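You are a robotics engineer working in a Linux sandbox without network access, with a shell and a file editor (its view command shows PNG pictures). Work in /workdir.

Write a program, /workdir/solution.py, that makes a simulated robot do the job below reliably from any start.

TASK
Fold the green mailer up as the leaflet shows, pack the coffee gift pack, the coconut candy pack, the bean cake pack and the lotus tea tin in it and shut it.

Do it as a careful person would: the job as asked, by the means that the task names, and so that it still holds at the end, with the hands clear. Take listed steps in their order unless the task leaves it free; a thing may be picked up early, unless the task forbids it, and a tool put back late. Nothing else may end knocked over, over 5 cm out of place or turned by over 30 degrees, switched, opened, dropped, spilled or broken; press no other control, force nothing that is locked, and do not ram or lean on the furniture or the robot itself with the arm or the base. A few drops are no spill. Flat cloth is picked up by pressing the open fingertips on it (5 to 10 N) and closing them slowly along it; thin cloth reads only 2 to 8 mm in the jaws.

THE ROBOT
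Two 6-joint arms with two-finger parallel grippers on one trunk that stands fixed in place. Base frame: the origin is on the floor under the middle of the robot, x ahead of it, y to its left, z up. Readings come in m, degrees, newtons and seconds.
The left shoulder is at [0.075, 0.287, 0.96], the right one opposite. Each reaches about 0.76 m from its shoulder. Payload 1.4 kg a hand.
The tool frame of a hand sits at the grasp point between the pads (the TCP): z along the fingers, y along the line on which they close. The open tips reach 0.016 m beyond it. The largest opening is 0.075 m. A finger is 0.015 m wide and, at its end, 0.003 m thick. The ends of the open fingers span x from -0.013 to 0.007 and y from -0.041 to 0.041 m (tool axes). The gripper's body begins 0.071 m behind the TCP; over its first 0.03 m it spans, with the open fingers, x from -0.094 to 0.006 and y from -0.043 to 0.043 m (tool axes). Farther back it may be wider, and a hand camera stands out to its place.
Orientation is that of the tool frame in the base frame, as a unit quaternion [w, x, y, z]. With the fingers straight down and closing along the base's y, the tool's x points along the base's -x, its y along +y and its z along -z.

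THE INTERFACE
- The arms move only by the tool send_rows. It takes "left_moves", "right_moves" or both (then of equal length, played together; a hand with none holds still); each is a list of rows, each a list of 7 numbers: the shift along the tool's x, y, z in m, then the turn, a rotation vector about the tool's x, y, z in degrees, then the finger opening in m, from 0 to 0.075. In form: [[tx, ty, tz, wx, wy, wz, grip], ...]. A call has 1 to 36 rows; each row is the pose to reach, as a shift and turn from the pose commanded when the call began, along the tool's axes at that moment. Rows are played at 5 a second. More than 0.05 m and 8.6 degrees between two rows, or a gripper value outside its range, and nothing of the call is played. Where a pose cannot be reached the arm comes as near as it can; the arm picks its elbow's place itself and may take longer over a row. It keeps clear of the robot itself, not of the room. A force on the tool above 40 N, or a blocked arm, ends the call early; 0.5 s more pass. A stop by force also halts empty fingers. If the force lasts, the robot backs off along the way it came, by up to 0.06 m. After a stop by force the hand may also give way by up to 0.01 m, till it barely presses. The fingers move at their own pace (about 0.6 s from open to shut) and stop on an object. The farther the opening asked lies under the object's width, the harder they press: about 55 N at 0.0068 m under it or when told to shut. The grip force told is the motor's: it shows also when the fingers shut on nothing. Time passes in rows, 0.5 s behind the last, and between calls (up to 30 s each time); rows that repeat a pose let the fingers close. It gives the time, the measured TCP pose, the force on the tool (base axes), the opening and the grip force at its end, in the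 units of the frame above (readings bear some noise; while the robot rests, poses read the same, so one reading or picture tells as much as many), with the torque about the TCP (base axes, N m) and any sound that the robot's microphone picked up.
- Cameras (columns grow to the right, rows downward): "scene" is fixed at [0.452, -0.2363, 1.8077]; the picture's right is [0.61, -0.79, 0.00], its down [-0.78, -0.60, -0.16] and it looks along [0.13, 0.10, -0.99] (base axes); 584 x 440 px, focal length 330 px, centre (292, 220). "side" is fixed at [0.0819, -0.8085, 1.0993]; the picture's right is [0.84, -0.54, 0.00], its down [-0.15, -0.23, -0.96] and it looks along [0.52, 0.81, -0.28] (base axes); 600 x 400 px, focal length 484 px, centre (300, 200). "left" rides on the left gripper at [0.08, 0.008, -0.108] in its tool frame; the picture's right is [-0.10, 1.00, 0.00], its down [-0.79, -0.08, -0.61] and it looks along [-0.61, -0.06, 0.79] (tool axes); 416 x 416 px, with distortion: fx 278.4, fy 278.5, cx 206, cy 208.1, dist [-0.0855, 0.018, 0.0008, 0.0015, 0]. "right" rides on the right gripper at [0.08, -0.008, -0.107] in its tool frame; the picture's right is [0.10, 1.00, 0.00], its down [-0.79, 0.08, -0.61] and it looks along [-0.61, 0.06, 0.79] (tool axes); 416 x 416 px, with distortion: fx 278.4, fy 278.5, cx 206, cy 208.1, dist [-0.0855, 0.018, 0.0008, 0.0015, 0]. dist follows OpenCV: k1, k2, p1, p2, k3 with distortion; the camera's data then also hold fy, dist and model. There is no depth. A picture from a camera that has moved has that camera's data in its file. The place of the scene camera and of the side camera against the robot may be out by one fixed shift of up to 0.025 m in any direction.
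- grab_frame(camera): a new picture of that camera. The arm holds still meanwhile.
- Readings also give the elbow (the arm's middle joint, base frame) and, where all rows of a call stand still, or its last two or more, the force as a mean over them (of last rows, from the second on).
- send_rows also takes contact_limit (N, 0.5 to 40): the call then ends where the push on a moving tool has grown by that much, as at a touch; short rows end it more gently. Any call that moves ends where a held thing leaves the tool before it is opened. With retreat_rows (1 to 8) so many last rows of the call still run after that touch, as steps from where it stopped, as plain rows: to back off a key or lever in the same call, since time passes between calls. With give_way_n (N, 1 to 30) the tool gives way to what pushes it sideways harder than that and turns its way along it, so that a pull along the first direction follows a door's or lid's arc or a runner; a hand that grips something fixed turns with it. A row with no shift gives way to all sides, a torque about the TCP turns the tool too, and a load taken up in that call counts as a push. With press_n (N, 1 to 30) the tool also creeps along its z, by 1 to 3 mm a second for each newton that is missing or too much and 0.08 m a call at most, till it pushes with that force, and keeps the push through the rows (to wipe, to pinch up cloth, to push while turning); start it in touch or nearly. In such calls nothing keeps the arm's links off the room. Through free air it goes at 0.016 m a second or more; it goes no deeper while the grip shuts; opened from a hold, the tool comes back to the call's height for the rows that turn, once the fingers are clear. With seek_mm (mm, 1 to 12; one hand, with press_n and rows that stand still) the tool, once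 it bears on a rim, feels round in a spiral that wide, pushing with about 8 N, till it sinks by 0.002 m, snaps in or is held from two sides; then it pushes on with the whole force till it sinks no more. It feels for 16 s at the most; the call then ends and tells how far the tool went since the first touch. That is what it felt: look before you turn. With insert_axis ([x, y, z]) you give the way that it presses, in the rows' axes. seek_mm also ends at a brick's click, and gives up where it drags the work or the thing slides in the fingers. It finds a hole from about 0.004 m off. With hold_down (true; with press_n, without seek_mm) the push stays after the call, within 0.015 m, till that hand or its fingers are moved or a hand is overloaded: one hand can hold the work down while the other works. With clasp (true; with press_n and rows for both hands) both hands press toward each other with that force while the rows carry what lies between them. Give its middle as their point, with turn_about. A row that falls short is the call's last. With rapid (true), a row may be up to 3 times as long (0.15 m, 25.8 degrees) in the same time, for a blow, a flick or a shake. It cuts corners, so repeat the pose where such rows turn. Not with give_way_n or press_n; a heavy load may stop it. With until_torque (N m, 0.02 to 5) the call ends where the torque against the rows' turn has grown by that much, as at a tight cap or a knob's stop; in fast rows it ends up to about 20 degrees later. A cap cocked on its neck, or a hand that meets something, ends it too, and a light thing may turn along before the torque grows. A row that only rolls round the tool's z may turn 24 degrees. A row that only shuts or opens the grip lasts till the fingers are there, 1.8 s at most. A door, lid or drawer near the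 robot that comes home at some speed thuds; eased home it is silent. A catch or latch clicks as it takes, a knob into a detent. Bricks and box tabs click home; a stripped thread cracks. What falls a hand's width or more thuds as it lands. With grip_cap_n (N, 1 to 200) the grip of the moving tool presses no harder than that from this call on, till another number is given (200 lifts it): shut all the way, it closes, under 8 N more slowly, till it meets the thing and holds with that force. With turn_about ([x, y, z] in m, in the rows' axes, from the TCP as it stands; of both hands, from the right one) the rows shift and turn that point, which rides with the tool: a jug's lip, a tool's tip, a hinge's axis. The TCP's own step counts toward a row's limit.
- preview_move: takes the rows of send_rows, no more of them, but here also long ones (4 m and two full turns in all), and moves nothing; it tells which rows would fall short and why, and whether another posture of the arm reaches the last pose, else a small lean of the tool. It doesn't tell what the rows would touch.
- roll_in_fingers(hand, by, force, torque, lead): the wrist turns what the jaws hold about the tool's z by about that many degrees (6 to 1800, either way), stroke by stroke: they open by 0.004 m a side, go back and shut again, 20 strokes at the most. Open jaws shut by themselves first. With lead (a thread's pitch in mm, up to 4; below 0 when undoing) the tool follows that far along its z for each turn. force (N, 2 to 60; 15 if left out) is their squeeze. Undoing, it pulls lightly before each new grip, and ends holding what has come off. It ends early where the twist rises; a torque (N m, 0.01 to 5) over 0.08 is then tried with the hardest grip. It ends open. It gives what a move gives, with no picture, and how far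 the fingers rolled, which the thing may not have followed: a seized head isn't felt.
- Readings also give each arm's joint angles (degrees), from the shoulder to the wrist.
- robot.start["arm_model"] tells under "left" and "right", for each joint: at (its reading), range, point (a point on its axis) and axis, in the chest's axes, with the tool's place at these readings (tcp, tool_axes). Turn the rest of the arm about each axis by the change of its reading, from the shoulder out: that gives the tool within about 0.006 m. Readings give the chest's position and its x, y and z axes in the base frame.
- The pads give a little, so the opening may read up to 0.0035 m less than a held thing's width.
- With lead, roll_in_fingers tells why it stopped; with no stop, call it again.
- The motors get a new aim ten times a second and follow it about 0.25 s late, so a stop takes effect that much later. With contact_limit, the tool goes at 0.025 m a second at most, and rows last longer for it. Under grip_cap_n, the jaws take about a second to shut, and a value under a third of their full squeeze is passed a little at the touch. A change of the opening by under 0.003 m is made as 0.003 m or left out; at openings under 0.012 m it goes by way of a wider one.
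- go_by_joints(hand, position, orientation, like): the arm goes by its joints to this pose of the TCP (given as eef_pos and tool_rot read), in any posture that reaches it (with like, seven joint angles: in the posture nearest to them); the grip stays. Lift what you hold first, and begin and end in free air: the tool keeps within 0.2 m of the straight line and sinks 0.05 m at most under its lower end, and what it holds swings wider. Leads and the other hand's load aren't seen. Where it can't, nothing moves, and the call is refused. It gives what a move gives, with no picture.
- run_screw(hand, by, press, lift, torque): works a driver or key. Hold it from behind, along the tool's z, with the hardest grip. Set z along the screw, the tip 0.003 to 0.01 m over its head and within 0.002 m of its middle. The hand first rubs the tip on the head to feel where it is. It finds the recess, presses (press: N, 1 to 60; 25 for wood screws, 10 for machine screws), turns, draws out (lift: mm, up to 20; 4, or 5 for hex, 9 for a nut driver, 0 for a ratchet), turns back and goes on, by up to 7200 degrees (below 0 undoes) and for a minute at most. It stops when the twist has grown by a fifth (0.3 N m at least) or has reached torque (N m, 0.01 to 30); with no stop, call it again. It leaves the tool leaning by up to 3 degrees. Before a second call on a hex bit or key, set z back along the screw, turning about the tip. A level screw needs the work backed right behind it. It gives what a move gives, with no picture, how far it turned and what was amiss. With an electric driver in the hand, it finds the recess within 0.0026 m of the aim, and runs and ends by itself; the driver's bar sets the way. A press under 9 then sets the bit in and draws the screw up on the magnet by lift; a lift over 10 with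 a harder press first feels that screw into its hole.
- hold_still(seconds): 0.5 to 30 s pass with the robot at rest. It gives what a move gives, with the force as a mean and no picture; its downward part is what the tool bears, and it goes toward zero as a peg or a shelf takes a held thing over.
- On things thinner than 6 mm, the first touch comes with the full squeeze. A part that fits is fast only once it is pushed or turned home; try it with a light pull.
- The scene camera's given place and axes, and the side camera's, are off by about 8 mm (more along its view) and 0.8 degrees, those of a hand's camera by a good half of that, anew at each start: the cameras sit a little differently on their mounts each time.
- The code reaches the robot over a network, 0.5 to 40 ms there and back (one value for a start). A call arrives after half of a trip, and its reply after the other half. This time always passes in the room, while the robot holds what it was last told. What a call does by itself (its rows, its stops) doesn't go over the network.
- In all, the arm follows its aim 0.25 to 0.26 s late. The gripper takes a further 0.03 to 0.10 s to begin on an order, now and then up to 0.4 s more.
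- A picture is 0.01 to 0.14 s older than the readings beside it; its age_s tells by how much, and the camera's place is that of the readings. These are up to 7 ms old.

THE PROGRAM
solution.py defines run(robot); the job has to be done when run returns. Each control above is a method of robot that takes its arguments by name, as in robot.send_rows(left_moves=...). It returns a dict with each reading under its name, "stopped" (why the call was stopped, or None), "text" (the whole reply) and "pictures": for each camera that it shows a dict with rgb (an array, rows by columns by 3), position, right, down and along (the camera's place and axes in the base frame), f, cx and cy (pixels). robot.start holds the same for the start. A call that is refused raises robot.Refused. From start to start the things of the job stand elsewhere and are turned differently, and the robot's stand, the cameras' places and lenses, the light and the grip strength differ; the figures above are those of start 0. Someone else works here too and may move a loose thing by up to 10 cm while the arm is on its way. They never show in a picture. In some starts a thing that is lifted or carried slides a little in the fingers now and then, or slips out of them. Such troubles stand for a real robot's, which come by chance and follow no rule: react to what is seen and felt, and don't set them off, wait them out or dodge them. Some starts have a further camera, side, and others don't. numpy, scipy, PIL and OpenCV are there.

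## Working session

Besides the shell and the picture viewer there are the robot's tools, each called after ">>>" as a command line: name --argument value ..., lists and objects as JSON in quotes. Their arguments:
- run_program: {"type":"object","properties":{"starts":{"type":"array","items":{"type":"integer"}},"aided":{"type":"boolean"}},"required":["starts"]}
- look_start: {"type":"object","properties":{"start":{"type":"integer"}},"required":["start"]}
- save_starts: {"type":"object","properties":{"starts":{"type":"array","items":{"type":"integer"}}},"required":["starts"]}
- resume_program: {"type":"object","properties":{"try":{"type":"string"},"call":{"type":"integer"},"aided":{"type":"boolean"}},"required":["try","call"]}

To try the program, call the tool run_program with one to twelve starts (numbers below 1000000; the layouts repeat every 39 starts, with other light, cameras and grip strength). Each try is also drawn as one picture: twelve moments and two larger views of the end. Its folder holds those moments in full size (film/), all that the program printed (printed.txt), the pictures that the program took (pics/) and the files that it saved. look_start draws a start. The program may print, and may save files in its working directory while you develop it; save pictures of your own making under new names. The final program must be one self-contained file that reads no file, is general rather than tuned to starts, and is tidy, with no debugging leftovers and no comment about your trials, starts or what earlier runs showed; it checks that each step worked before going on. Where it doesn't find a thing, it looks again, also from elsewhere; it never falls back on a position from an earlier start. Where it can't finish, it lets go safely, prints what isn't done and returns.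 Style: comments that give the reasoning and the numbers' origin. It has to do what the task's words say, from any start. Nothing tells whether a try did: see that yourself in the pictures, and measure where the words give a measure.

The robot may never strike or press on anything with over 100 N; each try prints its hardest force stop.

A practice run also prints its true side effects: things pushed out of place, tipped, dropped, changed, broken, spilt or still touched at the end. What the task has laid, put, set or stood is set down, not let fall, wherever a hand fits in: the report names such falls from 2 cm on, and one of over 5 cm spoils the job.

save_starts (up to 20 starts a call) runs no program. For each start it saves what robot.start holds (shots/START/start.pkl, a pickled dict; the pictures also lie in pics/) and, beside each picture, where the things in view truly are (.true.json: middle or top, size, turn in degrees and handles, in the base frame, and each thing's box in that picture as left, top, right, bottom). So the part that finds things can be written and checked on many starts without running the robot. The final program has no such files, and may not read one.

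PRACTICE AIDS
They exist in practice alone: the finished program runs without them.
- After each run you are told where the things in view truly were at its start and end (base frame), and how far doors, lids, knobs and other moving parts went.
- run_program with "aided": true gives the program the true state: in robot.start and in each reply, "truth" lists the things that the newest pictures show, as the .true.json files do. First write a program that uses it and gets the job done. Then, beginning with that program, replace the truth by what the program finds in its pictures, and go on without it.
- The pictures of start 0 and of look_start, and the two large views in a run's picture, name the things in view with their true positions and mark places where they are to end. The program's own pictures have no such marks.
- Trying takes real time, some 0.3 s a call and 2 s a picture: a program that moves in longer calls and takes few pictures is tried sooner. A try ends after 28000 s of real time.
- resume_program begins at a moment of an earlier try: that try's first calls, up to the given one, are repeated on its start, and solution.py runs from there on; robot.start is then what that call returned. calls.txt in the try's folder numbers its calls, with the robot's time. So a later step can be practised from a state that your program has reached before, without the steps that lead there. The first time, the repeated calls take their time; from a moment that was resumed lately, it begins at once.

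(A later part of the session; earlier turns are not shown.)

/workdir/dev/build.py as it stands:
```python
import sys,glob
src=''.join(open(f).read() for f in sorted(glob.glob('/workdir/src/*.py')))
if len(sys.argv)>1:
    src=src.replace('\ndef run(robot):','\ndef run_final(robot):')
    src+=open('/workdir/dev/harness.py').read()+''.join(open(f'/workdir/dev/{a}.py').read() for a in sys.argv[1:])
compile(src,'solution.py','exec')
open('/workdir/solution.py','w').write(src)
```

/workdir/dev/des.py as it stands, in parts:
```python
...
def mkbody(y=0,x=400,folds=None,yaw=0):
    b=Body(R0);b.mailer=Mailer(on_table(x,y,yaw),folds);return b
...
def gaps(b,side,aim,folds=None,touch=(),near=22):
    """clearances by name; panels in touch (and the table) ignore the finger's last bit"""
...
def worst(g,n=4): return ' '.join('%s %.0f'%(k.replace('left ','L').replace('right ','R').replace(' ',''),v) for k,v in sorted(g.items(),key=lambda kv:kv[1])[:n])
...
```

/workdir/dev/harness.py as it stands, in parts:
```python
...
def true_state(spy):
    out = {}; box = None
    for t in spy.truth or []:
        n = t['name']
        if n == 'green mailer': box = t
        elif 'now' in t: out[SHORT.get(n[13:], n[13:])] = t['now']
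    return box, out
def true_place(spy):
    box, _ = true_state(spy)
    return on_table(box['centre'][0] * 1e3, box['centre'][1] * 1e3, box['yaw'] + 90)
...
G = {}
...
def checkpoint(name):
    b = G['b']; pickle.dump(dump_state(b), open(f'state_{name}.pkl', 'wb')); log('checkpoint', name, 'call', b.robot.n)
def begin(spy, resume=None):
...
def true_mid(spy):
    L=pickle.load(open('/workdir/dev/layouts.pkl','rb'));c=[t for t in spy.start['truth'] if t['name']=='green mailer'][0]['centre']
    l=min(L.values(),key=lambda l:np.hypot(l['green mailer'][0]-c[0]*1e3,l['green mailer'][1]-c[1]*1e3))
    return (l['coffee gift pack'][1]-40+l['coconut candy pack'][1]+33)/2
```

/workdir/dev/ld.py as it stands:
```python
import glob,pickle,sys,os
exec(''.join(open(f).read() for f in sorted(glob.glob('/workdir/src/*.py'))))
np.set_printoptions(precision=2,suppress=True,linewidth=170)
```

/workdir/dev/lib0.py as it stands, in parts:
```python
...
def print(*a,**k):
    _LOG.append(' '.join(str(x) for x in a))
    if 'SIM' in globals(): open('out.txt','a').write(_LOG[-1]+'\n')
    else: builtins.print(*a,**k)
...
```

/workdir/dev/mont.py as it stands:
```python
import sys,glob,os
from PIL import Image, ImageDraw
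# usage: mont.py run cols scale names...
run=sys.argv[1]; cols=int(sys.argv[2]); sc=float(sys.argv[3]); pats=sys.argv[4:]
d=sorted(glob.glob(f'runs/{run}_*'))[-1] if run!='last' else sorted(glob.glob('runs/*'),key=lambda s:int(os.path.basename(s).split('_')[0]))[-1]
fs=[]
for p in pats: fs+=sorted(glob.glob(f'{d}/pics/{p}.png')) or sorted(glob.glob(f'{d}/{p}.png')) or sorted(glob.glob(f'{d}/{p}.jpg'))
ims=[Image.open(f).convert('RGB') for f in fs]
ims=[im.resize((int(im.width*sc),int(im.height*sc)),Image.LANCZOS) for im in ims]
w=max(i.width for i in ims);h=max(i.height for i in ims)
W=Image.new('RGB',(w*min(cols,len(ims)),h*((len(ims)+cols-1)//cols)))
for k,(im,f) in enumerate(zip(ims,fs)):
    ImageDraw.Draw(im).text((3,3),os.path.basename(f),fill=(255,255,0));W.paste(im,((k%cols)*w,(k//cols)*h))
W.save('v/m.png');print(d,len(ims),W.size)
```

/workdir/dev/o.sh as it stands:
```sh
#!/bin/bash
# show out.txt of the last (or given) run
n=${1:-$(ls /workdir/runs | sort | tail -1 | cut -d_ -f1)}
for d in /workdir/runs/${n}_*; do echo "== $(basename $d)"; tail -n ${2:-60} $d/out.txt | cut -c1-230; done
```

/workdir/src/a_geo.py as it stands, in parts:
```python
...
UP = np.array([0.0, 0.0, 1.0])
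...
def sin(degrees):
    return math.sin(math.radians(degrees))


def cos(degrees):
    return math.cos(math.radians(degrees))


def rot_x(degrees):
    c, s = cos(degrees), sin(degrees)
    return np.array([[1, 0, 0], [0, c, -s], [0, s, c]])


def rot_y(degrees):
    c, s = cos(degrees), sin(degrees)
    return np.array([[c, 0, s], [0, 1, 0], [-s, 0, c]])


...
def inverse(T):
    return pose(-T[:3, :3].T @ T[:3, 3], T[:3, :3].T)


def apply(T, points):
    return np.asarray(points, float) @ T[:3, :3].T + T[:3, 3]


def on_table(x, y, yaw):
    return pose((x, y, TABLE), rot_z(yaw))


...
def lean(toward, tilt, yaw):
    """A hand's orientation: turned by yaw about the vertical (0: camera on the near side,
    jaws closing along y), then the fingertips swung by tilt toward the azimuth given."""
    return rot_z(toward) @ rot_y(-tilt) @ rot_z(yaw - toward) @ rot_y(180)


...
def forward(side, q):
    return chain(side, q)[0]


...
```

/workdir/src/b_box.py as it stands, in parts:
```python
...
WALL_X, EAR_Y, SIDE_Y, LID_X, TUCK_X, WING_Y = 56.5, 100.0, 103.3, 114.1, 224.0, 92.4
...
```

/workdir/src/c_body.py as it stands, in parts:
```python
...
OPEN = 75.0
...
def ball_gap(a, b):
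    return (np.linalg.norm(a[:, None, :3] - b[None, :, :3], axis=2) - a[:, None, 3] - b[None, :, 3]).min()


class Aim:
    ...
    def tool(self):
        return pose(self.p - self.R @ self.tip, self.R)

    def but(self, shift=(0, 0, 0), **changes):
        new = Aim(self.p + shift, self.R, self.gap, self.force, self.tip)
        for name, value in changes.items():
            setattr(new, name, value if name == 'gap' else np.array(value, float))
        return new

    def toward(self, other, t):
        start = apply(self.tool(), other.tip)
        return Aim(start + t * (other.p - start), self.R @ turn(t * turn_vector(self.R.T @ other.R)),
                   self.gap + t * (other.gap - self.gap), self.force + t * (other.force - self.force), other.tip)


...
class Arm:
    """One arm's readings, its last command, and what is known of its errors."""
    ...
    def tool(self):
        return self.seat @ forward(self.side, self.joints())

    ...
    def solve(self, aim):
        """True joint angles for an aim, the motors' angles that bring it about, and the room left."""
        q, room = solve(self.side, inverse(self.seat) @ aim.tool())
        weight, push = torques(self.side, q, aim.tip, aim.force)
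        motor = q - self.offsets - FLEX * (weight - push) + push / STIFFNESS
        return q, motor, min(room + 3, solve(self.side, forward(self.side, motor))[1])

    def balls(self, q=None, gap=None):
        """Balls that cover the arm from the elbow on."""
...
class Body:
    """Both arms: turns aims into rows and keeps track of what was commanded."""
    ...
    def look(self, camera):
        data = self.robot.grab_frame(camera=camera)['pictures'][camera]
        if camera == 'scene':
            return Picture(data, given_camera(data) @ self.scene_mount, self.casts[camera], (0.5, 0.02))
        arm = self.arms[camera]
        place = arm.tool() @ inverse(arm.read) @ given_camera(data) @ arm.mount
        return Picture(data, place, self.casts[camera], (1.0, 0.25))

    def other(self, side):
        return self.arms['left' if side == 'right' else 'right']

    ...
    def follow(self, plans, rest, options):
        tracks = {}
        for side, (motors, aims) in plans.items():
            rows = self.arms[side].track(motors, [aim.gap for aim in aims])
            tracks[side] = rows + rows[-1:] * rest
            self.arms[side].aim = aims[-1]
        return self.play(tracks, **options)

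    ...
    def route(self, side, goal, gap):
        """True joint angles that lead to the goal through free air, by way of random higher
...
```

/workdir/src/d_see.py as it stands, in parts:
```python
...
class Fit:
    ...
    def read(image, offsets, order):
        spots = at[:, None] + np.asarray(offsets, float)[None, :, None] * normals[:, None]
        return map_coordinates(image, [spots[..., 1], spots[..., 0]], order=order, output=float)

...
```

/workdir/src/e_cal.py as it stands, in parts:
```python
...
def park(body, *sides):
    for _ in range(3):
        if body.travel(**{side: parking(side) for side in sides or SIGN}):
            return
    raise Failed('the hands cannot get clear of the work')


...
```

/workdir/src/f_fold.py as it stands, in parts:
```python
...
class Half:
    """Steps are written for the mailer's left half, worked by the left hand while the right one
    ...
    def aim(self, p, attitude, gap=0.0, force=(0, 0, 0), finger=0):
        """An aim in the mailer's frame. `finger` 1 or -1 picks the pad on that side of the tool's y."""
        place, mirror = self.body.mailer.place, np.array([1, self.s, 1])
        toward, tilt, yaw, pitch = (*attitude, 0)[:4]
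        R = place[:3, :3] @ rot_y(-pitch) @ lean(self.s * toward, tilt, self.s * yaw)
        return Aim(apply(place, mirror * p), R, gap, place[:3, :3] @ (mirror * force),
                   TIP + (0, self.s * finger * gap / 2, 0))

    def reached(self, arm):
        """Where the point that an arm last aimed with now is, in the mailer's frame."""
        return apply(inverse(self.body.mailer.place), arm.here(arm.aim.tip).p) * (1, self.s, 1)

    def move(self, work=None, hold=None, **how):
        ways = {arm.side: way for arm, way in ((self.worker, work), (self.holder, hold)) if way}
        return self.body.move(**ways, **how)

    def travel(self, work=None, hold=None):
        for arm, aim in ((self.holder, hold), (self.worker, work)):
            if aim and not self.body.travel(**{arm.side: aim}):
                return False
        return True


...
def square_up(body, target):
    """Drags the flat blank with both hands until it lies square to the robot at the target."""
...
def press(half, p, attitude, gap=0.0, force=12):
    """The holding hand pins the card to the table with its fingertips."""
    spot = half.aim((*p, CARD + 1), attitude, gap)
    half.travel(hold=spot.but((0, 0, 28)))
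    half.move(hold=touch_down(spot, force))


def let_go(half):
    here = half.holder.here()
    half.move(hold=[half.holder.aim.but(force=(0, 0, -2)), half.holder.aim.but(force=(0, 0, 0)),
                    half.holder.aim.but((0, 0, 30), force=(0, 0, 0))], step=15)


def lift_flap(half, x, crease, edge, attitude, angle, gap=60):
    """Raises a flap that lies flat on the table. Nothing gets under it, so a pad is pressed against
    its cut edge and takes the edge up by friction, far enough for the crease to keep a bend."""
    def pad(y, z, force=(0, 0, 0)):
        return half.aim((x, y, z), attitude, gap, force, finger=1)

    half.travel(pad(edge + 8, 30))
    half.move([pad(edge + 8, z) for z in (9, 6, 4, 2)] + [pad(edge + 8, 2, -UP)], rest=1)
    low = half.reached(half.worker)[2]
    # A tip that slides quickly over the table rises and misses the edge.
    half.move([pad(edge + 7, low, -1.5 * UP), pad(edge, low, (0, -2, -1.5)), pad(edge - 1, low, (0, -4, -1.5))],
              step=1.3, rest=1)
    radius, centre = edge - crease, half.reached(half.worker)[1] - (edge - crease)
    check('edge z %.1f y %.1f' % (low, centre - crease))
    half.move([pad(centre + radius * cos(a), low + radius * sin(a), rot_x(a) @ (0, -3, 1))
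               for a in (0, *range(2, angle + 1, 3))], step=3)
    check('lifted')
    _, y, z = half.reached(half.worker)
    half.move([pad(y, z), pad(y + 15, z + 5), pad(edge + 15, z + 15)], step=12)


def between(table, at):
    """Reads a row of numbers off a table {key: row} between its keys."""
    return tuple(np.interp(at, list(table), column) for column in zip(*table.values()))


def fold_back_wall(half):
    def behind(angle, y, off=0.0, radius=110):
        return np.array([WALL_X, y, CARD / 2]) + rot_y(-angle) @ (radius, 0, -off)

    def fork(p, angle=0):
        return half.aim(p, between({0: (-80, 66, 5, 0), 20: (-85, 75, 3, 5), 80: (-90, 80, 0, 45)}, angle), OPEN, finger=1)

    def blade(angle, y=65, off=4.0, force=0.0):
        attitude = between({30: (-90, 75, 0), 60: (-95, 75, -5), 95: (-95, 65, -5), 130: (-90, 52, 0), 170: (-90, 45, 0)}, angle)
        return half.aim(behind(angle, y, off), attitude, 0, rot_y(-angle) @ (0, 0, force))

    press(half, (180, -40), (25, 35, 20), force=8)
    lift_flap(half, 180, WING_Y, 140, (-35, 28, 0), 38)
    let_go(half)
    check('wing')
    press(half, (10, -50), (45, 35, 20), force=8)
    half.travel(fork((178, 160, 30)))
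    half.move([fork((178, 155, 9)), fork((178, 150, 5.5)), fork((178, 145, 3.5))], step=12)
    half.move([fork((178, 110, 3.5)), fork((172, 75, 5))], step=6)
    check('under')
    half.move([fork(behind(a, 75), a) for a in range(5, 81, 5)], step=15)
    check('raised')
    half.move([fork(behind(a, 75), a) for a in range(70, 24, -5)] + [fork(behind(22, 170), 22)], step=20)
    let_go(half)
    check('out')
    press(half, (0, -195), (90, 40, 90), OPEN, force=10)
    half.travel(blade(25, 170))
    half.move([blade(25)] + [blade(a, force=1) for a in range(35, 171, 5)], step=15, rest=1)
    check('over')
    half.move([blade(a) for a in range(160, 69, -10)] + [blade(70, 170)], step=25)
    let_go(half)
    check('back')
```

```bash
cd /workdir
python3 - <<'EOF'
s=open('src/f_fold.py').read()
s=s.replace('''    half.move([pad(edge + 7, low, -1.5 * UP), pad(edge, low, (0, -2, -1.5)), pad(edge - 1, low, (0, -4, -1.5))],
              step=1.3, rest=1)''','''    half.move([pad(edge + 7, low, -1.5 * UP), pad(edge, low, (0, -2, -1.5)), pad(edge - 1, low, (0, -4, -1.5)),
               pad(edge - 1, low, (0, -7, -1.5))], step=1.3, rest=1)''')
s=s.replace('''rot_x(a) @ (0, -3, 1))
               for a in (0, *range(2, angle + 1, 3))], step=3)''','''rot_x(a) @ (0, -6, min(1.2, a / 6)))
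               for a in (0, *range(2, angle + 1, 4))], step=5)''')
s=s.replace("{30: (-90, 75, 0), 60: (-95, 75, -5),","{30: (-72, 75, 15), 60: (-90, 75, 0),")
s=s.replace("half.move([pad(y, z), pad(y + 15, z + 5)","half.move([half.worker.aim.but(force=(0, 0, 0)), pad(y + 15, z + 5)")
open('src/f_fold.py','w').write(s)
EOF
cat > dev/dry.py <<'EOF'
# reach/deck/table/arm-arm check of step functions over box places: dry.py "code using b,H(side),W(worker half)" [folds]
exec(open('/workdir/dev/des.py').read())
REC={};cur=[]
def log(*a): pass
def check(tag='',*a,**k):
    key=(len(seen),tag.split(' z ')[0]);seen.append(tag)
    for k,v in cur:
        o=REC.setdefault(key,{})
        if k not in o or v<o[k][0]: o[k]=(v,HERE)
    cur.clear()
def observe(*a,**k): pass
def _follow(self,plans,rest,options):
    n=max(len(p[0]) for p in plans.values())
    for side,(motors,aims) in plans.items():
        arm=self.arms[side];free=len(aims)>1 and aims[0] is aims[-1]
        arm.aim=aims[-1];q=arm.solve(aims[-1])[0];arm.q_read=arm.q_motor=q;arm.gap=arm.gap_command=aims[-1].gap;arm.exact=True;arm.read=forward(side,q)
        arm.joints=lambda q=q:q
    for side,(motors,aims) in plans.items():
        for aim in (aims[-1:] if aims[0] is aims[-1] else aims[::2]+aims[-1:]):
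            g,B=gaps(self,side,aim,touch=('',));w='W' if side==SIDE else 'H'
            cur.extend([(w+'room',g['room']),(w+'deck',g['deck']),(w+'table',g['table']),('arm',ball_gap(B,self.other(side).balls()))])
    return True
Body.follow=_follow
_solve=Arm.solve
def _s(self,aim):
    q,m,r=_solve(self,aim)
    return q,m,r
Failed0=Failed
def _move(self,step=20.,swing=7.,rest=0,options=None,**ways):
    plans={}
    for side,way in ways.items():
        aims=[]
        for goal in way:
            st=aims[-1] if aims else self.arms[side].aim
            n=math.ceil(max(np.linalg.norm(goal.p-apply(st.tool(),goal.tip))/20,1e-6));aims+=[st.toward(goal,(i+1)/n) for i in range(n)]
        plans[side]=aims,aims+[aims[-1].but()]
    return self.follow(plans,0,{})
Body.move=_move
def _travel(self,rest=0,**goals):
    for side,aim in goals.items():
        try: self.route(side,self.arms[side].solve(aim)[0],aim.gap)
        except Failed: cur.append(('ROUTE',-99))
    return self.follow({s:([a],[a]) for s,a in goals.items()},0,{})
Body.travel=_travel
if __name__=='__main__':
  folds=eval(sys.argv[2]) if len(sys.argv)>2 else {}
  for y in eval(sys.argv[3]) if len(sys.argv)>3 else (-135,-25,20):
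    for x,yaw in((392,3),(408,-3)):
        HERE=(x,y);seen=[];b=mkbody(y,x,dict(folds),yaw);SIDE='left';H=Half(b,'left');park(b);cur.clear()
        exec(sys.argv[1]);check('end')
  for k,o in REC.items():
    bad=[(n,v) for n,v in o.items() if v[0]<{'room':8,'deck':12,'able':3,'arm':30}.get(n[-4:],0)]
    if bad: print(k,*['%s %.0f@%d,%d'%(n,v[0],*v[1]) for n,v in bad])
EOF
time python3 dev/dry.py "fold_back_wall(H)"
```

```text
(0, 'edge') Wroom -7@408,-135
(1, 'lifted') Wroom -11@408,-135
(2, 'wing') Wroom -11@408,-135
(3, 'under') Wroom -6@408,20
(4, 'raised') Wroom 3@408,-135
(5, 'out') Wroom -16@408,20
(6, 'over') Hroom 1@392,-135 Htable -1@392,-135
(7, 'back') Wroom -16@408,20 Hroom 1@392,-135 Htable -1@392,-135
real	0m10.067s
user	0m9.656s
sys	0m0.179s
```

```bash
cd /workdir; sed -i "s/for x,yaw in((392,3),(408,-3)):/for x,yaw in((X0-8,3),(X0+8,-3)):/; s/^  folds=eval/  X0=int(os.environ.get('X',400));folds=eval/" dev/dry.py; sed -i "s/press(half, (0, -195), (90, 40, 90), OPEN, force=10)/press(half, (8, -195), (90, 36, 90), 66, force=10)/" src/f_fold.py; X=360 python3 dev/dry.py "fold_back_wall(H)"; python3 - <<'EOF'
exec(open('/workdir/dev/des.py').read())
for y in(-135,20):
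  b=mkbody(y,360);H=Half(b,'left')
  for A in[(90,36,90),(90,36,-90),(90,25,-90),(90,30,0),(90,40,0),(45,30,45)]:
    a=H.aim((8,-195,4),A,66,(0,0,-10));print(y,A,np.degrees(b.arms['right'].solve(a)[0]),[worst(gaps(b,'right',a,{'back':k},('right inner',))[0],3) for k in(110,135)])
EOF
```

```text
(6, 'over') Hroom 2@352,-135 Htable -0@352,-135
(7, 'back') Wroom 2@368,20 Hroom 3@352,-135 Htable -0@352,-135
-135 (90, 36, 90) [ -19.   39.  118.   38.  -33. -113.] ['Rinner -0 table 0 room 5', 'Rinner -0 table 0 room 5']
-135 (90, 36, -90) [-30.  53. 106.  42. -30.  55.] ['Rinner -1 table 0 Rtop 21', 'Rinner -1 table 0 Rtop 21']
-135 (90, 25, -90) [-26.  46. 113.  34. -22.  62.] ['Rinner -1 table 1 Rtop 20', 'Rinner -1 table 1 Rtop 20']
-135 (90, 30, 0) [-19.  48. 104.  40. -28. -22.] ['table -14 Rinner 7 Rtop 18', 'table -14 Rinner 7 Rbackear 17']
-135 (90, 40, 0) [-23.  54.  98.  47. -36. -29.] ['table -19 Rinner 9 Rtop 23', 'table -19 Rinner 9 Rbackear 21']
-135 (45, 30, 45) [-14.  27. 139.  -2. -25. -56.] ['Rinner -1 Rwing 0 table 1', 'Rinner -1 table 1 Rtop 2']
20 (90, 36, 90) [ 10.  34. 128.  12. -36. -78.] ['Rinner -0 table 0 Rwing 21', 'Rinner -0 table 0 Rtop 22']
20 (90, 36, -90) [ -4.  45. 125.  13. -36.  86.] ['Rinner -1 table 0 Rtop 21', 'Rinner -1 table 0 Rtop 21']
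20 (90, 25, -90) [  1.  40. 127.  14. -25.  92.] ['Rinner -1 table 1 Rtop 20', 'Rinner -1 table 1 Rtop 20']
20 (90, 30, 0) [  5.  43. 115.  20. -30.   6.] ['table -14 Rinner 7 Rtop 18', 'table -14 Rinner 7 Rbackear 17']
20 (90, 40, 0) [  1.  46. 115.  19. -40.   2.] ['table -19 Rinner 9 Rtop 23', 'table -19 Rinner 9 Rbackear 21']
20 (45, 30, 45) [ 18.  27. 141. -15. -13. -24.] ['Rinner -1 Rwing 0 table 1', 'Rinner -1 table 1 Rtop 2']
```

```bash
cd /workdir; sed -i "s/(90, 36, 90), 66, force=10/(90, 30, -90), 66, force=10/; s/60: (-90, 75, 0), 95: (-95, 65, -5)/70: (-85, 72, 3), 100: (-92, 65, -2)/" src/f_fold.py; X=360 python3 dev/dry.py "fold_back_wall(H)"
cat > dev/x3.py <<'EOF'
def experiment(spy):
    b=begin(spy);mid=true_mid(spy)
    square_up(b,on_table(362,mid,0));checkpoint('square')
    H=Half(b,'left' if mid<-20 else 'right')
    G['cams']='side'
    fold_back_wall(H);b.look('scene');check();checkpoint('back')
EOF
python3 dev/build.py x3
```

```text
(6, 'over') Htable 1@352,-135
(7, 'back') Htable 1@352,-135
```

>>> run_program --starts '[17]' --aided true

```text
start 17: the program ran to its end; ended at 105 s after 66 calls; force stops 0; side effects: none; picture: runs/029_start17/film.png
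truly, at the start (base frame, m): green mailer middle [0.363, -0.196, 0.721], turned -57.0 degrees; coffee gift pack middle [0.345, 0.175, 0.731], turned -81.0 degrees; green mailer inside top [0.366, -0.194, 0.723], turned -57.0 degrees; coconut candy pack middle [0.327, -0.423, 0.729], turned -106.0 degrees; bean cake pack middle [0.475, 0.179, 0.729], turned -120.0 degrees; lotus tea tin middle [0.443, -0.467, 0.73], turned 9.0 degrees; green mailer left inner wall middle [0.255, -0.032, 0.721], turned to 0.0 degrees (shut 90.0, open 0.0); green mailer left wall top middle [0.272, -0.058, 0.721], turned to 0.0 degrees (shut 90.0, open 0.0); green mailer left outer wall middle [0.29, -0.086, 0.721], turned to -0.0 degrees (shut 90.0, open 0.0); green mailer left back ear middle [0.365, -0.046, 0.721], turned to 0.0 degrees (shut 90.0, open 0.0); green mailer right front ear middle [0.361, -0.347, 0.721], turned to -0.0 degrees (shut 90.0, open 0.0); green mailer front wall middle [0.292, -0.243, 0.721], turned to 0.0 degrees (shut 90.0, open 0.0); green mailer left front ear middle [0.224, -0.138, 0.721], turned to -0.0 degrees (shut 90.0, open 0.0); green mailer right outer wall middle [0.436, -0.307, 0.721], turned to -0.0 degrees (shut 90.0, open 0.0); green mailer left lid wing middle [0.443, -0.008, 0.721], turned to 0.0 degrees (shut 90.0, open 0.0); green mailer right wall top middle [0.453, -0.334, 0.721], turned to 0.0 degrees (shut 90.0, open 0.0)
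truly, at the end (base frame, m): green mailer middle [0.274, -0.17, 0.722], turned -62.0 degrees; coffee gift pack middle [0.345, 0.175, 0.731], turned -81.0 degrees; green mailer inside top [0.277, -0.168, 0.723], turned -62.0 degrees; coconut candy pack middle [0.327, -0.424, 0.729], turned -106.0 degrees; bean cake pack middle [0.475, 0.179, 0.729], turned -120.0 degrees; lotus tea tin middle [0.443, -0.467, 0.73], turned 9.0 degrees; green mailer right inner wall middle [0.366, -0.344, 0.721], turned to 0.3 degrees (shut 90.0, open 0.0); green mailer right wall top middle [0.351, -0.316, 0.722], turned to -0.3 degrees (shut 90.0, open 0.0); green mailer right outer wall middle [0.336, -0.287, 0.722], turned to 0.0 degrees (shut 90.0, open 0.0); green mailer right back ear middle [0.404, -0.242, 0.735], turned to -0.8 degrees (shut 90.0, open 0.0); green mailer tuck flap middle [0.471, -0.065, 0.818], turned to 0.3 degrees (shut 90.0, open 0.0); green mailer left lid wing middle [0.355, 0.001, 0.783], turned to 15.4 degrees (shut 90.0, open 0.0); green mailer right front ear middle [0.258, -0.32, 0.722], turned to 1.4 degrees (shut 90.0, open 0.0); green mailer lid middle [0.41, -0.097, 0.778], turned to 0.8 degrees (shut 90.0, open 0.0); green mailer right lid wing middle [0.464, -0.197, 0.778], turned to 0.1 degrees (shut 90.0, open 0.0); green mailer left back ear middle [0.286, -0.022, 0.736], turned to 1.1 degrees (shut 90.0, open 0.0)
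truly, parts that move: green mailer left inner wall turns from 90 (shut) to 0 (open) degrees: 0 at the start, 0 to 0 on the way, 0 at the end; green mailer left wall top turns from 90 (shut) to 0 (open) degrees: 0 at the start, -0.3 to 0 on the way, -0.3 at the end; green mailer left outer wall turns from 90 (shut) to 0 (open) degrees: -0 at the start, -1.3 to 0.1 on the way, -1.3 at the end; green mailer left back ear turns from 90 (shut) to 0 (open) degrees: 0 at the start, 0 to 3.1 on the way, 1.1 at the end; green mailer right front ear turns from 90 (shut) to 0 (open) degrees: -0 at the start, -0 to 3.4 on the way, 1.4 at the end; green mailer front wall turns from 90 (shut) to 0 (open) degrees: 0 at the start, 0 to 0.1 on the way, 0.1 at the end; green mailer left front ear turns from 90 (shut) to 0 (open) degrees: -0 at the start, -0 to -0 on the way, -0 at the end; green mailer right outer wall turns from 90 (shut) to 0 (open) degrees: -0 at the start, -0 to 4.8 on the way, 0 at the end
```

```bash
cd /workdir; dev/o.sh; python3 dev/mont.py last 3 0.8 '*side*'
```

```text
== 029_start17
  9   19s slid | l[110  80  30] r[ 28 -51  30] |  box(372 -166 0 y23 t0) | est(371 -166 y24.0)
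 15   26s slid | l[81 75 31] r[ 21 -67  30] |  box(370 -147 0 y14 t0) | est(369 -146 y15.2)
 21   33s slid | l[72 73 30] r[ 36 -74  29] |  box(367 -143 0 y8 t0) | est(366 -142 y9.2)
 27   39s slid | l[69 75 29] r[ 45 -74  30] |  box(367 -139 0 y4 t0) | est(366 -139 y5.2)
 33   44s slid | l[65 76 30] r[ 51 -74  29] |  box(366 -136 1 y1 t0) | est(365 -135 y2.0)
checkpoint square call 33
 39   55s edge z 3.9 y -3.5 | l[178 137   5] r[183 -41   7] |  box(366 -137 1 y1 t0) | est(365 -135 y2.0)
 41   58s lifted | l[179 132  23] r[183 -42   7] | lw=23 box(367 -137 1 y1 t0) | est(365 -135 y2.0)
 44   62s wing | l[177 156  35] r[180 -39  34] | lw=5 box(367 -137 1 y1 t0) | est(365 -135 y2.0)
 50   73s under | l[178  83   4] r[ 12 -50   7] | lw=18 lid=1 back=4 box(368 -137 0 y1 t0) | est(365 -135 y2.0)
 52   76s raised | l[ 87  83 100] r[ 11 -48   7] | lw=10 back=72 lid=6 box(365 -136 0 y2 t0) | est(365 -135 y2.0)
 55   82s out | l[158 170  41] r[ 11 -48  35] | lw=8 back=29 box(365 -135 0 y2 t0) | est(365 -135 y2.0)
 61  100s over | l[-52  75  15] r[   6 -195    7] | ri=2 rt=2 lbe=3 ro=5 rbe=-1 back=47 lo=-1 lw=21 rfe=3 box(274 -171 22 y28 t9) | est(365 -135 y2.0)
 64  105s back | l[ 97 170 103] r[   7 -194   34] | rbe=-1 lw=15 rfe=1 lid=1 lbe=1 box(274 -170 1 y28 t0) | est(365 -135 y2.0)
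 66  105s  | l[ 97 170 103] r[   7 -194   34] | rbe=-1 lw=15 rfe=1 lid=1 lbe=1 box(274 -170 1 y28 t0) | est(365 -135 y2.0)
checkpoint back call 66
end: calls 66 pics 15 clock 104.7 real 132
runs/029_start17 10 (1440, 1280)
```

View /workdir/v/m.png

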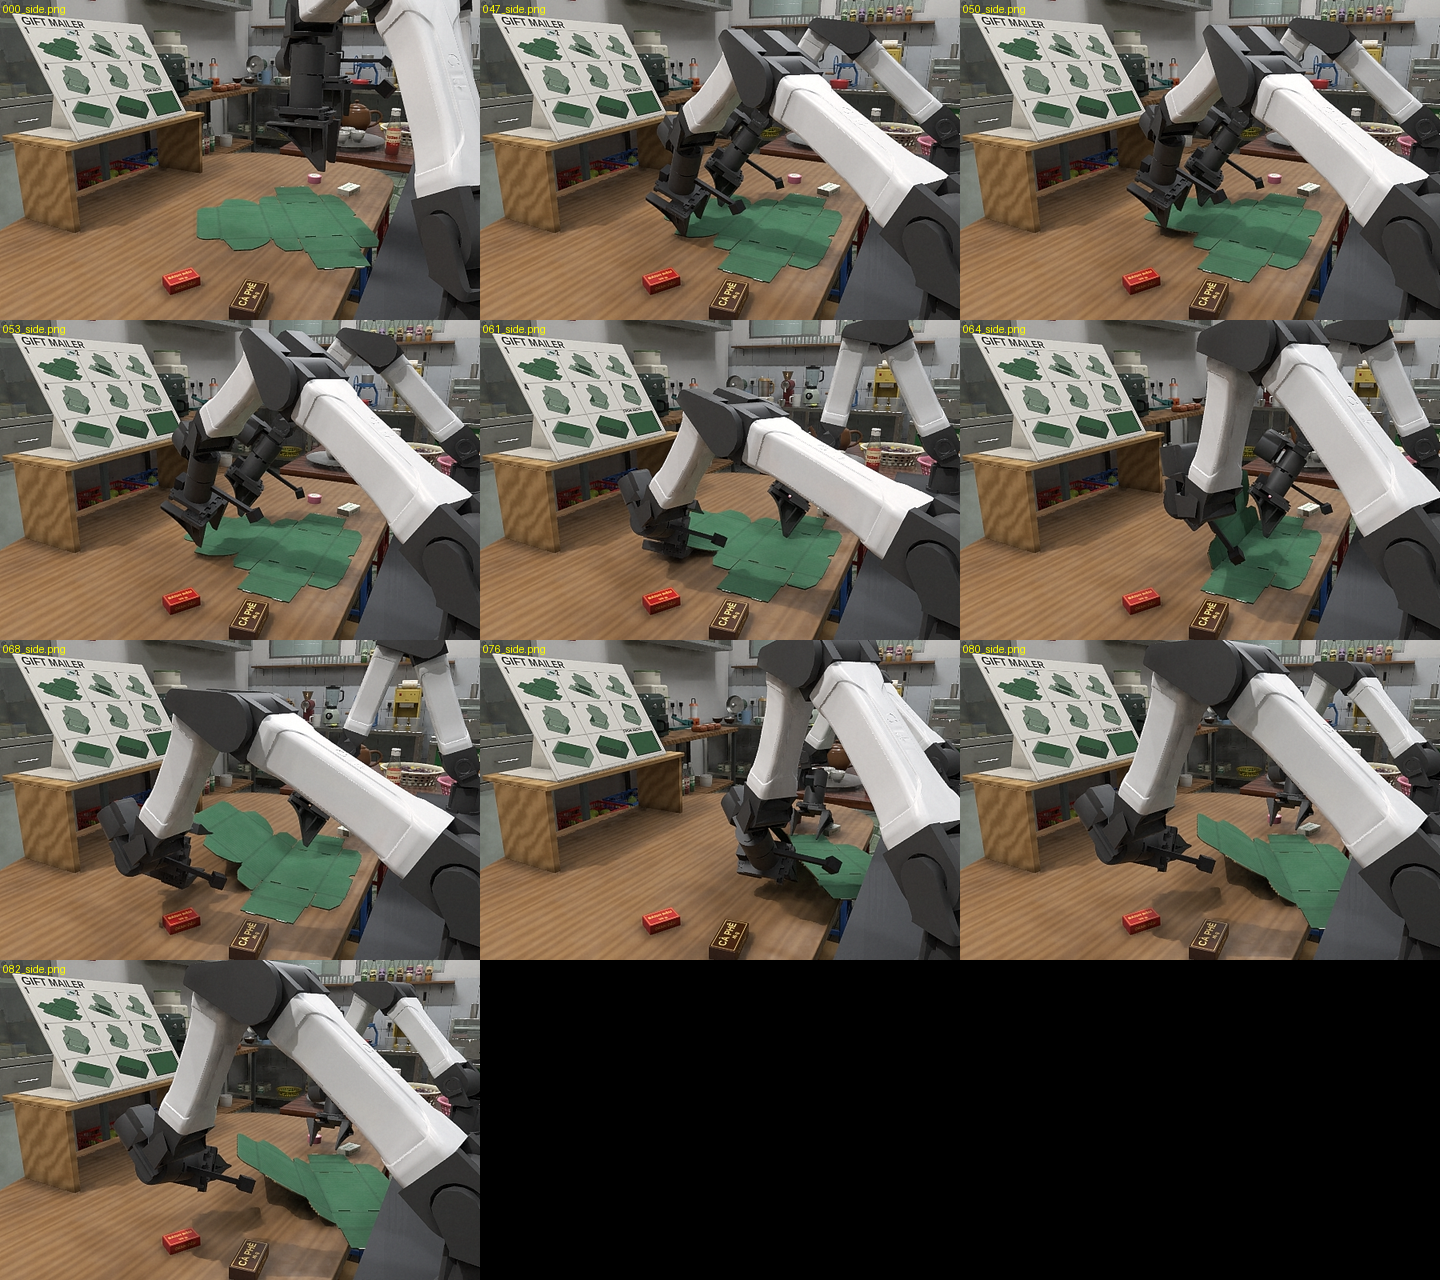

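```bash
cd /workdir
cat > dev/d2.py <<'EOF'
exec(open('/workdir/dev/des.py').read())
bs=[mkbody(y,355) for y in(-135,20)];res=[]
for x,y,az,t,yaw in itertools.product((-40,),(-10,-40,-70),(30,45,60,75),(35,45,52),(-60,-30,0,30,60,90)):
    w=99;tx=''
    for b in bs:
        H=Half(b,'left');a=H.aim((x,y,4),(az,t,yaw),0)
        g,_=gaps(b,'right',a,{'back':120,'lid':6},('floor','front','outer'))
        g={k:v+(20 if k in('table','floor','front','right outer','right front ear') else 0) for k,v in g.items()};g['deck']-=10
        if min(g.values())<w: w=min(g.values());tx=worst(g,3)
    res.append((round(w),(x,y),(az,t,yaw),tx))
for y in(-10,-40,-70):
    for r in sorted([r for r in res if r[1][1]==y],reverse=True)[:5]: print(r)
EOF
python3 dev/d2.py
```

```text
(1, (-40, -10), (30, 35, 90), 'tuck 1 deck 3 room 16')
(-5, (-40, -10), (60, 52, -60), 'Rwing -5 table 3 Rtop 5')
(-7, (-40, -10), (75, 52, -30), 'Rwing -7 Rbackear -1 lid -1')
(-8, (-40, -10), (60, 35, -60), 'tuck -8 lid -3 Rwing -1')
(-9, (-40, -10), (45, 35, 60), 'tuck -9 lid -1 deck 26')
(1, (-40, -40), (60, 52, -60), 'Rinner 1 table 3 Rtop 3')
(0, (-40, -40), (75, 45, -60), 'Rinner 0 Rtop 0 Rwing 2')
(0, (-40, -40), (60, 52, 60), 'deck -0 Rwing 0 tuck 1')
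(0, (-40, -40), (60, 45, -60), 'Rtop 0 Rinner 4 Rwing 10')
(-1, (-40, -40), (75, 52, 90), 'Rwing -1 lid -1 tuck -0')
(6, (-40, -70), (45, 35, -60), 'Rwing 6 deck 12 room 16')
(3, (-40, -70), (60, 35, -60), 'Rwing 3 Rinner 13 lid 19')
(2, (-40, -70), (30, 35, -60), 'deck 2 Rwing 5 room 10')
(1, (-40, -70), (60, 45, 90), 'tuck 1 lid 5 room 10')
(0, (-40, -70), (75, 45, -60), 'Rinner -0 Rtop 0 table 7')
```

```bash
cd /workdir; python3 - <<'EOF'
s=open('src/f_fold.py').read()
s=s.replace("(-35, 28, 0), 38)","(-35, 28, 0), 50)")
s=s.replace("press(half, (10, -50), (45, 35, 20), force=8)","press(half, (-40, -72), (50, 35, -60), force=8)")
s=s.replace("return half.aim(behind(angle, y, off), attitude","return half.aim(behind(angle, y, off, 128 - angle / 7), attitude")
a=s.index("    let_go(half)\n    check('out')")
s=s[:a]+'''    check('out')
    half.move([blade(22, 170)])
    half.move([blade(22)] + [blade(a, force=1) for a in range(30, 111, 5)], step=15)
    check('up')
    let_go(half, (-5, -90, 25))
    check('alone')
    half.move([blade(a, force=1) for a in range(115, 171, 5)], step=15, rest=1)
    check('over')
    half.move([blade(a) for a in range(160, 69, -10)] + [blade(70, 170)], step=25)
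    check('back')
'''
a=s.index('def let_go');b=s.index('def lift_flap')
s=s[:a]+'''def let_go(half, away=(0, 0, 30)):
    light = half.holder.aim.but(force=(0, 0, 0))
    away = half.aim(away, (0, 0, 0)).p - half.body.mailer.place[:3, 3]
    half.move(hold=[light.but(force=-2 * UP), light, light.but(10 * UP), light.but(away)], step=25)


'''+s[b:]
open('src/f_fold.py','w').write(s)
EOF
X=362 python3 dev/dry.py "fold_back_wall(H)"
cat > dev/x3.py <<'EOF'
def experiment(spy):
    b=begin(spy,'/workdir/runs/029_start17/state_square.pkl')
    H=Half(b,'left')
    b.look('scene');G['cams']='scene'
    fold_back_wall(H);checkpoint('back')
EOF
python3 dev/build.py x3
```

```text
(no output)
```

>>> resume_program --try "029_start17" --call 33 --aided true

```text
start 17: the program ran to its end; ended at 98 s after 31 calls; force stops 0; side effects: gift box right front ear is still touched; picture: runs/030_start17/film.png
truly, at the start (base frame, m): green mailer middle [0.363, -0.196, 0.721], turned -57.0 degrees; coffee gift pack middle [0.345, 0.175, 0.731], turned -81.0 degrees; green mailer inside top [0.366, -0.194, 0.723], turned -57.0 degrees; coconut candy pack middle [0.327, -0.423, 0.729], turned -106.0 degrees; bean cake pack middle [0.475, 0.179, 0.729], turned -120.0 degrees; lotus tea tin middle [0.443, -0.467, 0.73], turned 9.0 degrees; green mailer left inner wall middle [0.255, -0.032, 0.721], turned to 0.0 degrees (shut 90.0, open 0.0); green mailer left wall top middle [0.272, -0.058, 0.721], turned to 0.0 degrees (shut 90.0, open 0.0); green mailer left outer wall middle [0.29, -0.086, 0.721], turned to -0.0 degrees (shut 90.0, open 0.0); green mailer left back ear middle [0.365, -0.046, 0.721], turned to 0.0 degrees (shut 90.0, open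 0.0); green mailer right front ear middle [0.361, -0.347, 0.721], turned to -0.0 degrees (shut 90.0, open 0.0); green mailer front wall middle [0.292, -0.243, 0.721], turned to 0.0 degrees (shut 90.0, open 0.0); green mailer left front ear middle [0.224, -0.138, 0.721], turned to -0.0 degrees (shut 90.0, open 0.0); green mailer right outer wall middle [0.436, -0.307, 0.721], turned to -0.0 degrees (shut 90.0, open 0.0); green mailer left lid wing middle [0.443, -0.008, 0.721], turned to 0.0 degrees (shut 90.0, open 0.0); green mailer right wall top middle [0.453, -0.334, 0.721], turned to 0.0 degrees (shut 90.0, open 0.0)
truly, at the end (base frame, m): green mailer middle [0.227, -0.271, 0.743], turned -31.0 degrees; coffee gift pack middle [0.345, 0.175, 0.731], turned -81.0 degrees; green mailer inside top [0.229, -0.268, 0.743], turned -31.0 degrees; coconut candy pack middle [0.329, -0.438, 0.729], turned -114.0 degrees; bean cake pack middle [0.475, 0.179, 0.729], turned -120.0 degrees; lotus tea tin middle [0.443, -0.467, 0.73], turned 9.0 degrees; green mailer right outer wall middle [0.341, -0.339, 0.744], turned to 0.0 degrees (shut 90.0, open 0.0); green mailer right wall top middle [0.369, -0.356, 0.744], turned to 0.0 degrees (shut 90.0, open 0.0); green mailer right back ear middle [0.375, -0.267, 0.727], turned to -1.2 degrees (shut 90.0, open 0.0); green mailer right front ear middle [0.294, -0.402, 0.776], turned to -1.0 degrees (shut 90.0, open 0.0); green mailer right inner wall middle [0.396, -0.372, 0.744], turned to 0.0 degrees (shut 90.0, open 0.0); green mailer back wall middle [0.268, -0.202, 0.727], turned to 34.0 degrees (shut 90.0, open 0.0); green mailer front wall middle [0.186, -0.339, 0.776], turned to 1.1 degrees (shut 90.0, open 0.0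); green mailer right lid wing middle [0.408, -0.189, 0.745], turned to 0.1 degrees (shut 90.0, open 0.0); green mailer lid middle [0.31, -0.132, 0.744], turned to 0.3 degrees (shut 90.0, open 0.0); green mailer tuck flap middle [0.35, -0.064, 0.761], turned to 0.1 degrees (shut 90.0, open 0.0)
truly, parts that move: green mailer left inner wall turns from 90 (shut) to 0 (open) degrees: 0 at the start, 0 to 0 on the way, 0 at the end; green mailer left wall top turns from 90 (shut) to 0 (open) degrees: 0 at the start, 0 to 0 on the way, -0 at the end; green mailer left outer wall turns from 90 (shut) to 0 (open) degrees: -0 at the start, -0 to 0.1 on the way, 0 at the end; green mailer left back ear turns from 90 (shut) to 0 (open) degrees: 0 at the start, 0 to 0.1 on the way, 0.1 at the end; green mailer right front ear turns from 90 (shut) to 0 (open) degrees: -0 at the start, -1 to 3.3 on the way, -1 at the end; green mailer front wall turns from 90 (shut) to 0 (open) degrees: 0 at the start, 0 to 6.7 on the way, 1.1 at the end; green mailer left front ear turns from 90 (shut) to 0 (open) degrees: -0 at the start, -0 to -0 on the way, -0 at the end; green mailer right outer wall turns from 90 (shut) to 0 (open) degrees: -0 at the start, -0 to 4.3 on the way, 0 at the end
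```

```bash
cd /workdir; dev/o.sh
```

```text
== 030_start17
 40   55s edge z 4.1 y -2.8 | l[178 137   5] r[183 -40   7] |  box(366 -136 1 y1 t0) | est(365 -135 y2.0)
 42   59s lifted | l[166  96  30] r[183 -41   7] | lw=5 box(367 -137 1 y1 t0) | est(365 -135 y2.0)
 45   62s wing | l[179 155  44] r[181 -40  35] | lw=5 box(367 -137 1 y1 t0) | est(365 -135 y2.0)
 51   74s under | l[180  82   4] r[-37 -71   7] | lw=15 lid=1 back=3 box(373 -139 1 y-2 t0) | est(365 -135 y2.0)
 53   78s raised | l[101  89 106] r[-40 -68  11] | lw=12 rfe=3 ro=4 front=7 lid=5 back=50 box(363 -134 13 y3 t8) | est(365 -135 y2.0)
 55   82s out | l[157 171  40] r[-39 -70   7] | rfe=1 ro=1 lw=7 front=1 back=19 box(367 -137 0 y1 t0) | est(365 -135 y2.0)
 58   89s up | l[ 27  67 105] r[-45 -68   7] | lw=13 rfe=1 lid=6 front=1 back=88 rbe=-1 box(342 -128 0 y14 t0) | est(365 -135 y2.0)
 60   91s alone | l[ 21  68 103] r[ -44 -162   29] | lid=2 rfe=1 lw=13 rbe=-1 back=46 box(258 -181 1 y41 t0) | est(365 -135 y2.0)
 62   94s over | l[-47  68  17] r[ -45 -162   29] | rbe=-1 lw=13 back=33 box(224 -275 10 y60 t9) | est(365 -135 y2.0)
 64   98s back | l[101 170 110] r[ -44 -162   29] | rbe=-1 rfe=-1 back=34 front=1 box(227 -271 22 y59 t22) | est(365 -135 y2.0)
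checkpoint back call 64
end: calls 64 pics 11 clock 97.5 real 61
```

```bash
cd /workdir; python3 - <<'EOF'
s=open('src/f_fold.py').read()
s=s.replace('''        toward, tilt, yaw, pitch = (*attitude, 0)[:4]
        R = place[:3, :3] @ rot_y(-pitch) @ lean(self.s * toward, tilt, self.s * yaw)
''','''        R = attitude if isinstance(attitude, np.ndarray) else lean(*attitude)
        R = place[:3, :3] @ (R * np.outer(mirror, mirror))
''')
s=s.replace('''    def pad(y, z, force=(0, 0, 0)):
        return half.aim((x, y, z), attitude, gap, force, finger=1)
''','''    def pad(y, z, force=(0, 0, 0), roll=0):
        return half.aim((x, y, z), rot_x(roll) @ lean(*attitude), gap, force, finger=1)
''')
s=s.replace("(0, -6, min(1.2, a / 6)))","(0, -6, min(1.6, a / 6)), 0.6 * a)")
s=s.replace("(-35, 28, 0), 50)","(-35, 28, 0), 38)")
s=s.replace('''        return half.aim(p, between({0: (-80, 66, 5, 0), 20: (-85, 75, 3, 5), 80: (-90, 80, 0, 45)}, angle), OPEN, finger=1)
''','''        *attitude, roll = between({0: (-80, 66, 5, 0), 20: (-85, 75, 3, 5), 80: (-90, 80, 0, 45), 100: (-90, 75, 0, 60)}, angle)
        return half.aim(p, rot_y(-roll) @ lean(*attitude), OPEN, finger=1)
''')
s=s.replace("press(half, (-40, -72), (50, 35, -60), force=8)","press(half, (-10, -35), (45, 38, -30), force=12)")
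s=s.replace("range(5, 81, 5)], step=15)","range(5, 101, 5)], step=15)").replace("for a in range(70, 24, -5)] + [fork(behind(22, 170), 22)]","for a in range(90, 34, -5)] + [fork(behind(35, 165), 22)]")
a=s.index("    check('out')")
s=s[:a]+'''    let_go(half)
    check('out')
'''
open('src/f_fold.py','w').write(s)
EOF
X=362 python3 dev/dry.py "fold_back_wall(H)"
cat > dev/d2.py <<'EOF'
exec(open('/workdir/dev/des.py').read())
bs=[mkbody(y,355) for y in(-135,20)];res=[]
for x,y,az,t,yaw in itertools.product((-10,),(-20,-45),(30,45,60),(30,38,45),(-60,-30,0,30,60)):
    w=99;tx=''
    for b in bs:
        H=Half(b,'left');a=H.aim((x,y,4),(az,t,yaw),0)
        g,_=gaps(b,'right',a,{'back':98,'lid':6},('floor','front','outer'))
        g={k:v+(20 if k in('table','floor','front','right outer','right front ear') else 0) for k,v in g.items()};g['deck']-=10
        if min(g.values())<w: w=min(g.values());tx=worst(g,3)
    res.append((round(w),(x,y),(az,t,yaw),tx))
for r in sorted(res,reverse=True)[:8]: print(r)
EOF
python3 dev/d2.py
```

```text
(1, 'lifted') Wroom -32@370,-135
(2, 'wing') Wroom -32@370,-135
(4, 'raised') Wroom 4@354,-25
(14, (-10, -20), (30, 38, 60), 'lid 14 room 20 deck 25')
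(14, (-10, -45), (30, 38, 60), 'lid 14 room 17 deck 23')
(13, (-10, -20), (45, 45, 60), 'lid 13 deck 15 room 15')
(13, (-10, -45), (45, 45, 60), 'lid 13 room 14 deck 15')
(12, (-10, -20), (30, 38, -60), 'Rwing 12 deck 15 room 15')
(12, (-10, -45), (45, 38, -60), 'Rwing 12 Rinner 18 Rtop 18')
(12, (-10, -45), (30, 38, -60), 'Rwing 12 room 15 deck 15')
(11, (-10, -20), (45, 45, -60), 'Rwing 11 deck 16 Rtop 16')
```

```bash
cd /workdir; cat > dev/x3.py <<'EOF'
def experiment(spy):
    b=begin(spy,'/workdir/runs/029_start17/state_square.pkl')
    def trial(side,name,x,crease,y,A,hold,N,share,up):
        H=Half(b,side);W=H.worker;b.look('scene')
        press(H,hold,(45,30,20),force=14)
        def ang():
            if side+' '+name not in true_state(spy)[1]: b.look(side)
            return true_state(spy)[1].get(side+' '+name)
        r=y-crease;n=np.array([0,-1,0]);e=np.array([x,y,0.])
        P=lambda p,f=(0,0,0):H.aim(p,A,60,f,finger=1)
        H.travel(P(e-7*n+25*UP));H.move([P(e-7*n+z*UP) for z in(9,6,4,2)]+[P(e-7*n+2*UP,-UP)],rest=1)
        low=H.reached(W)[2]
        H.move([P(e-6*n+low*UP,-1.5*UP),P(e+low*UP,2*n-1.5*UP),P(e+n+low*UP,4*n-1.5*UP),P(e+n+low*UP,(N+1)*n-1.5*UP)],step=1.3,rest=1)
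        c=H.reached(W);pen=(c-e)@n;c=e+pen*n+low*UP
        def arc(a): return P(c+(0,r*cos(a)-r,r*sin(a)),rot_x(a*share)@(N*n+min(1,a/10)*up*UP))
        out=[]
        for a in(10,20,30,40,50):
            H.move([arc(a-10),arc(a-5),arc(a)],step=4);q=H.reached(W)-c+(0,r,0);g=ang()
            out.append('%d:%s(%.0f r%+.1f)'%(a,g,math.degrees(math.atan2(q[2],q[1])),np.hypot(q[1],q[2])-r))
            if np.hypot(q[1],q[2])<r-8: break
        p=H.reached(W);H.move([W.aim.but(force=(0,0,0)),P(p-15*n+5*UP),P(p-15*n+40*UP)],step=10);let_go(H)
        log(side,name,A,N,share,up,'low %.1f pen %.1f'%(low,pen),*out,'rest',ang())
        b.mailer.place=inverse(G['gauge'])@true_place(spy);park(b)
    trial('left','wing',180,WING_Y,140,(-35,28,0),(180,-40),8,0.6,1.0)
    trial('right','wing',180,WING_Y,140,(-45,20,0),(180,-20),8,0.6,1.0)
    trial('left','back ear',82,EAR_Y,150.8,(-45,20,0),(82,-50),8,0.6,0.6)
    trial('right','back ear',82,EAR_Y,150.8,(-90,12,0),(82,-30),6,0.8,0.6)
    trial('left','front ear',-80,EAR_Y,150.8,(-90,12,0),(-80,-50),8,0.8,0.6)
    trial('right','front ear',-80,EAR_Y,150.8,(-90,25,0),(-80,-50),6,0.6,0.6)
    check()
EOF
python3 dev/build.py x3
```

```text
(no output)
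```

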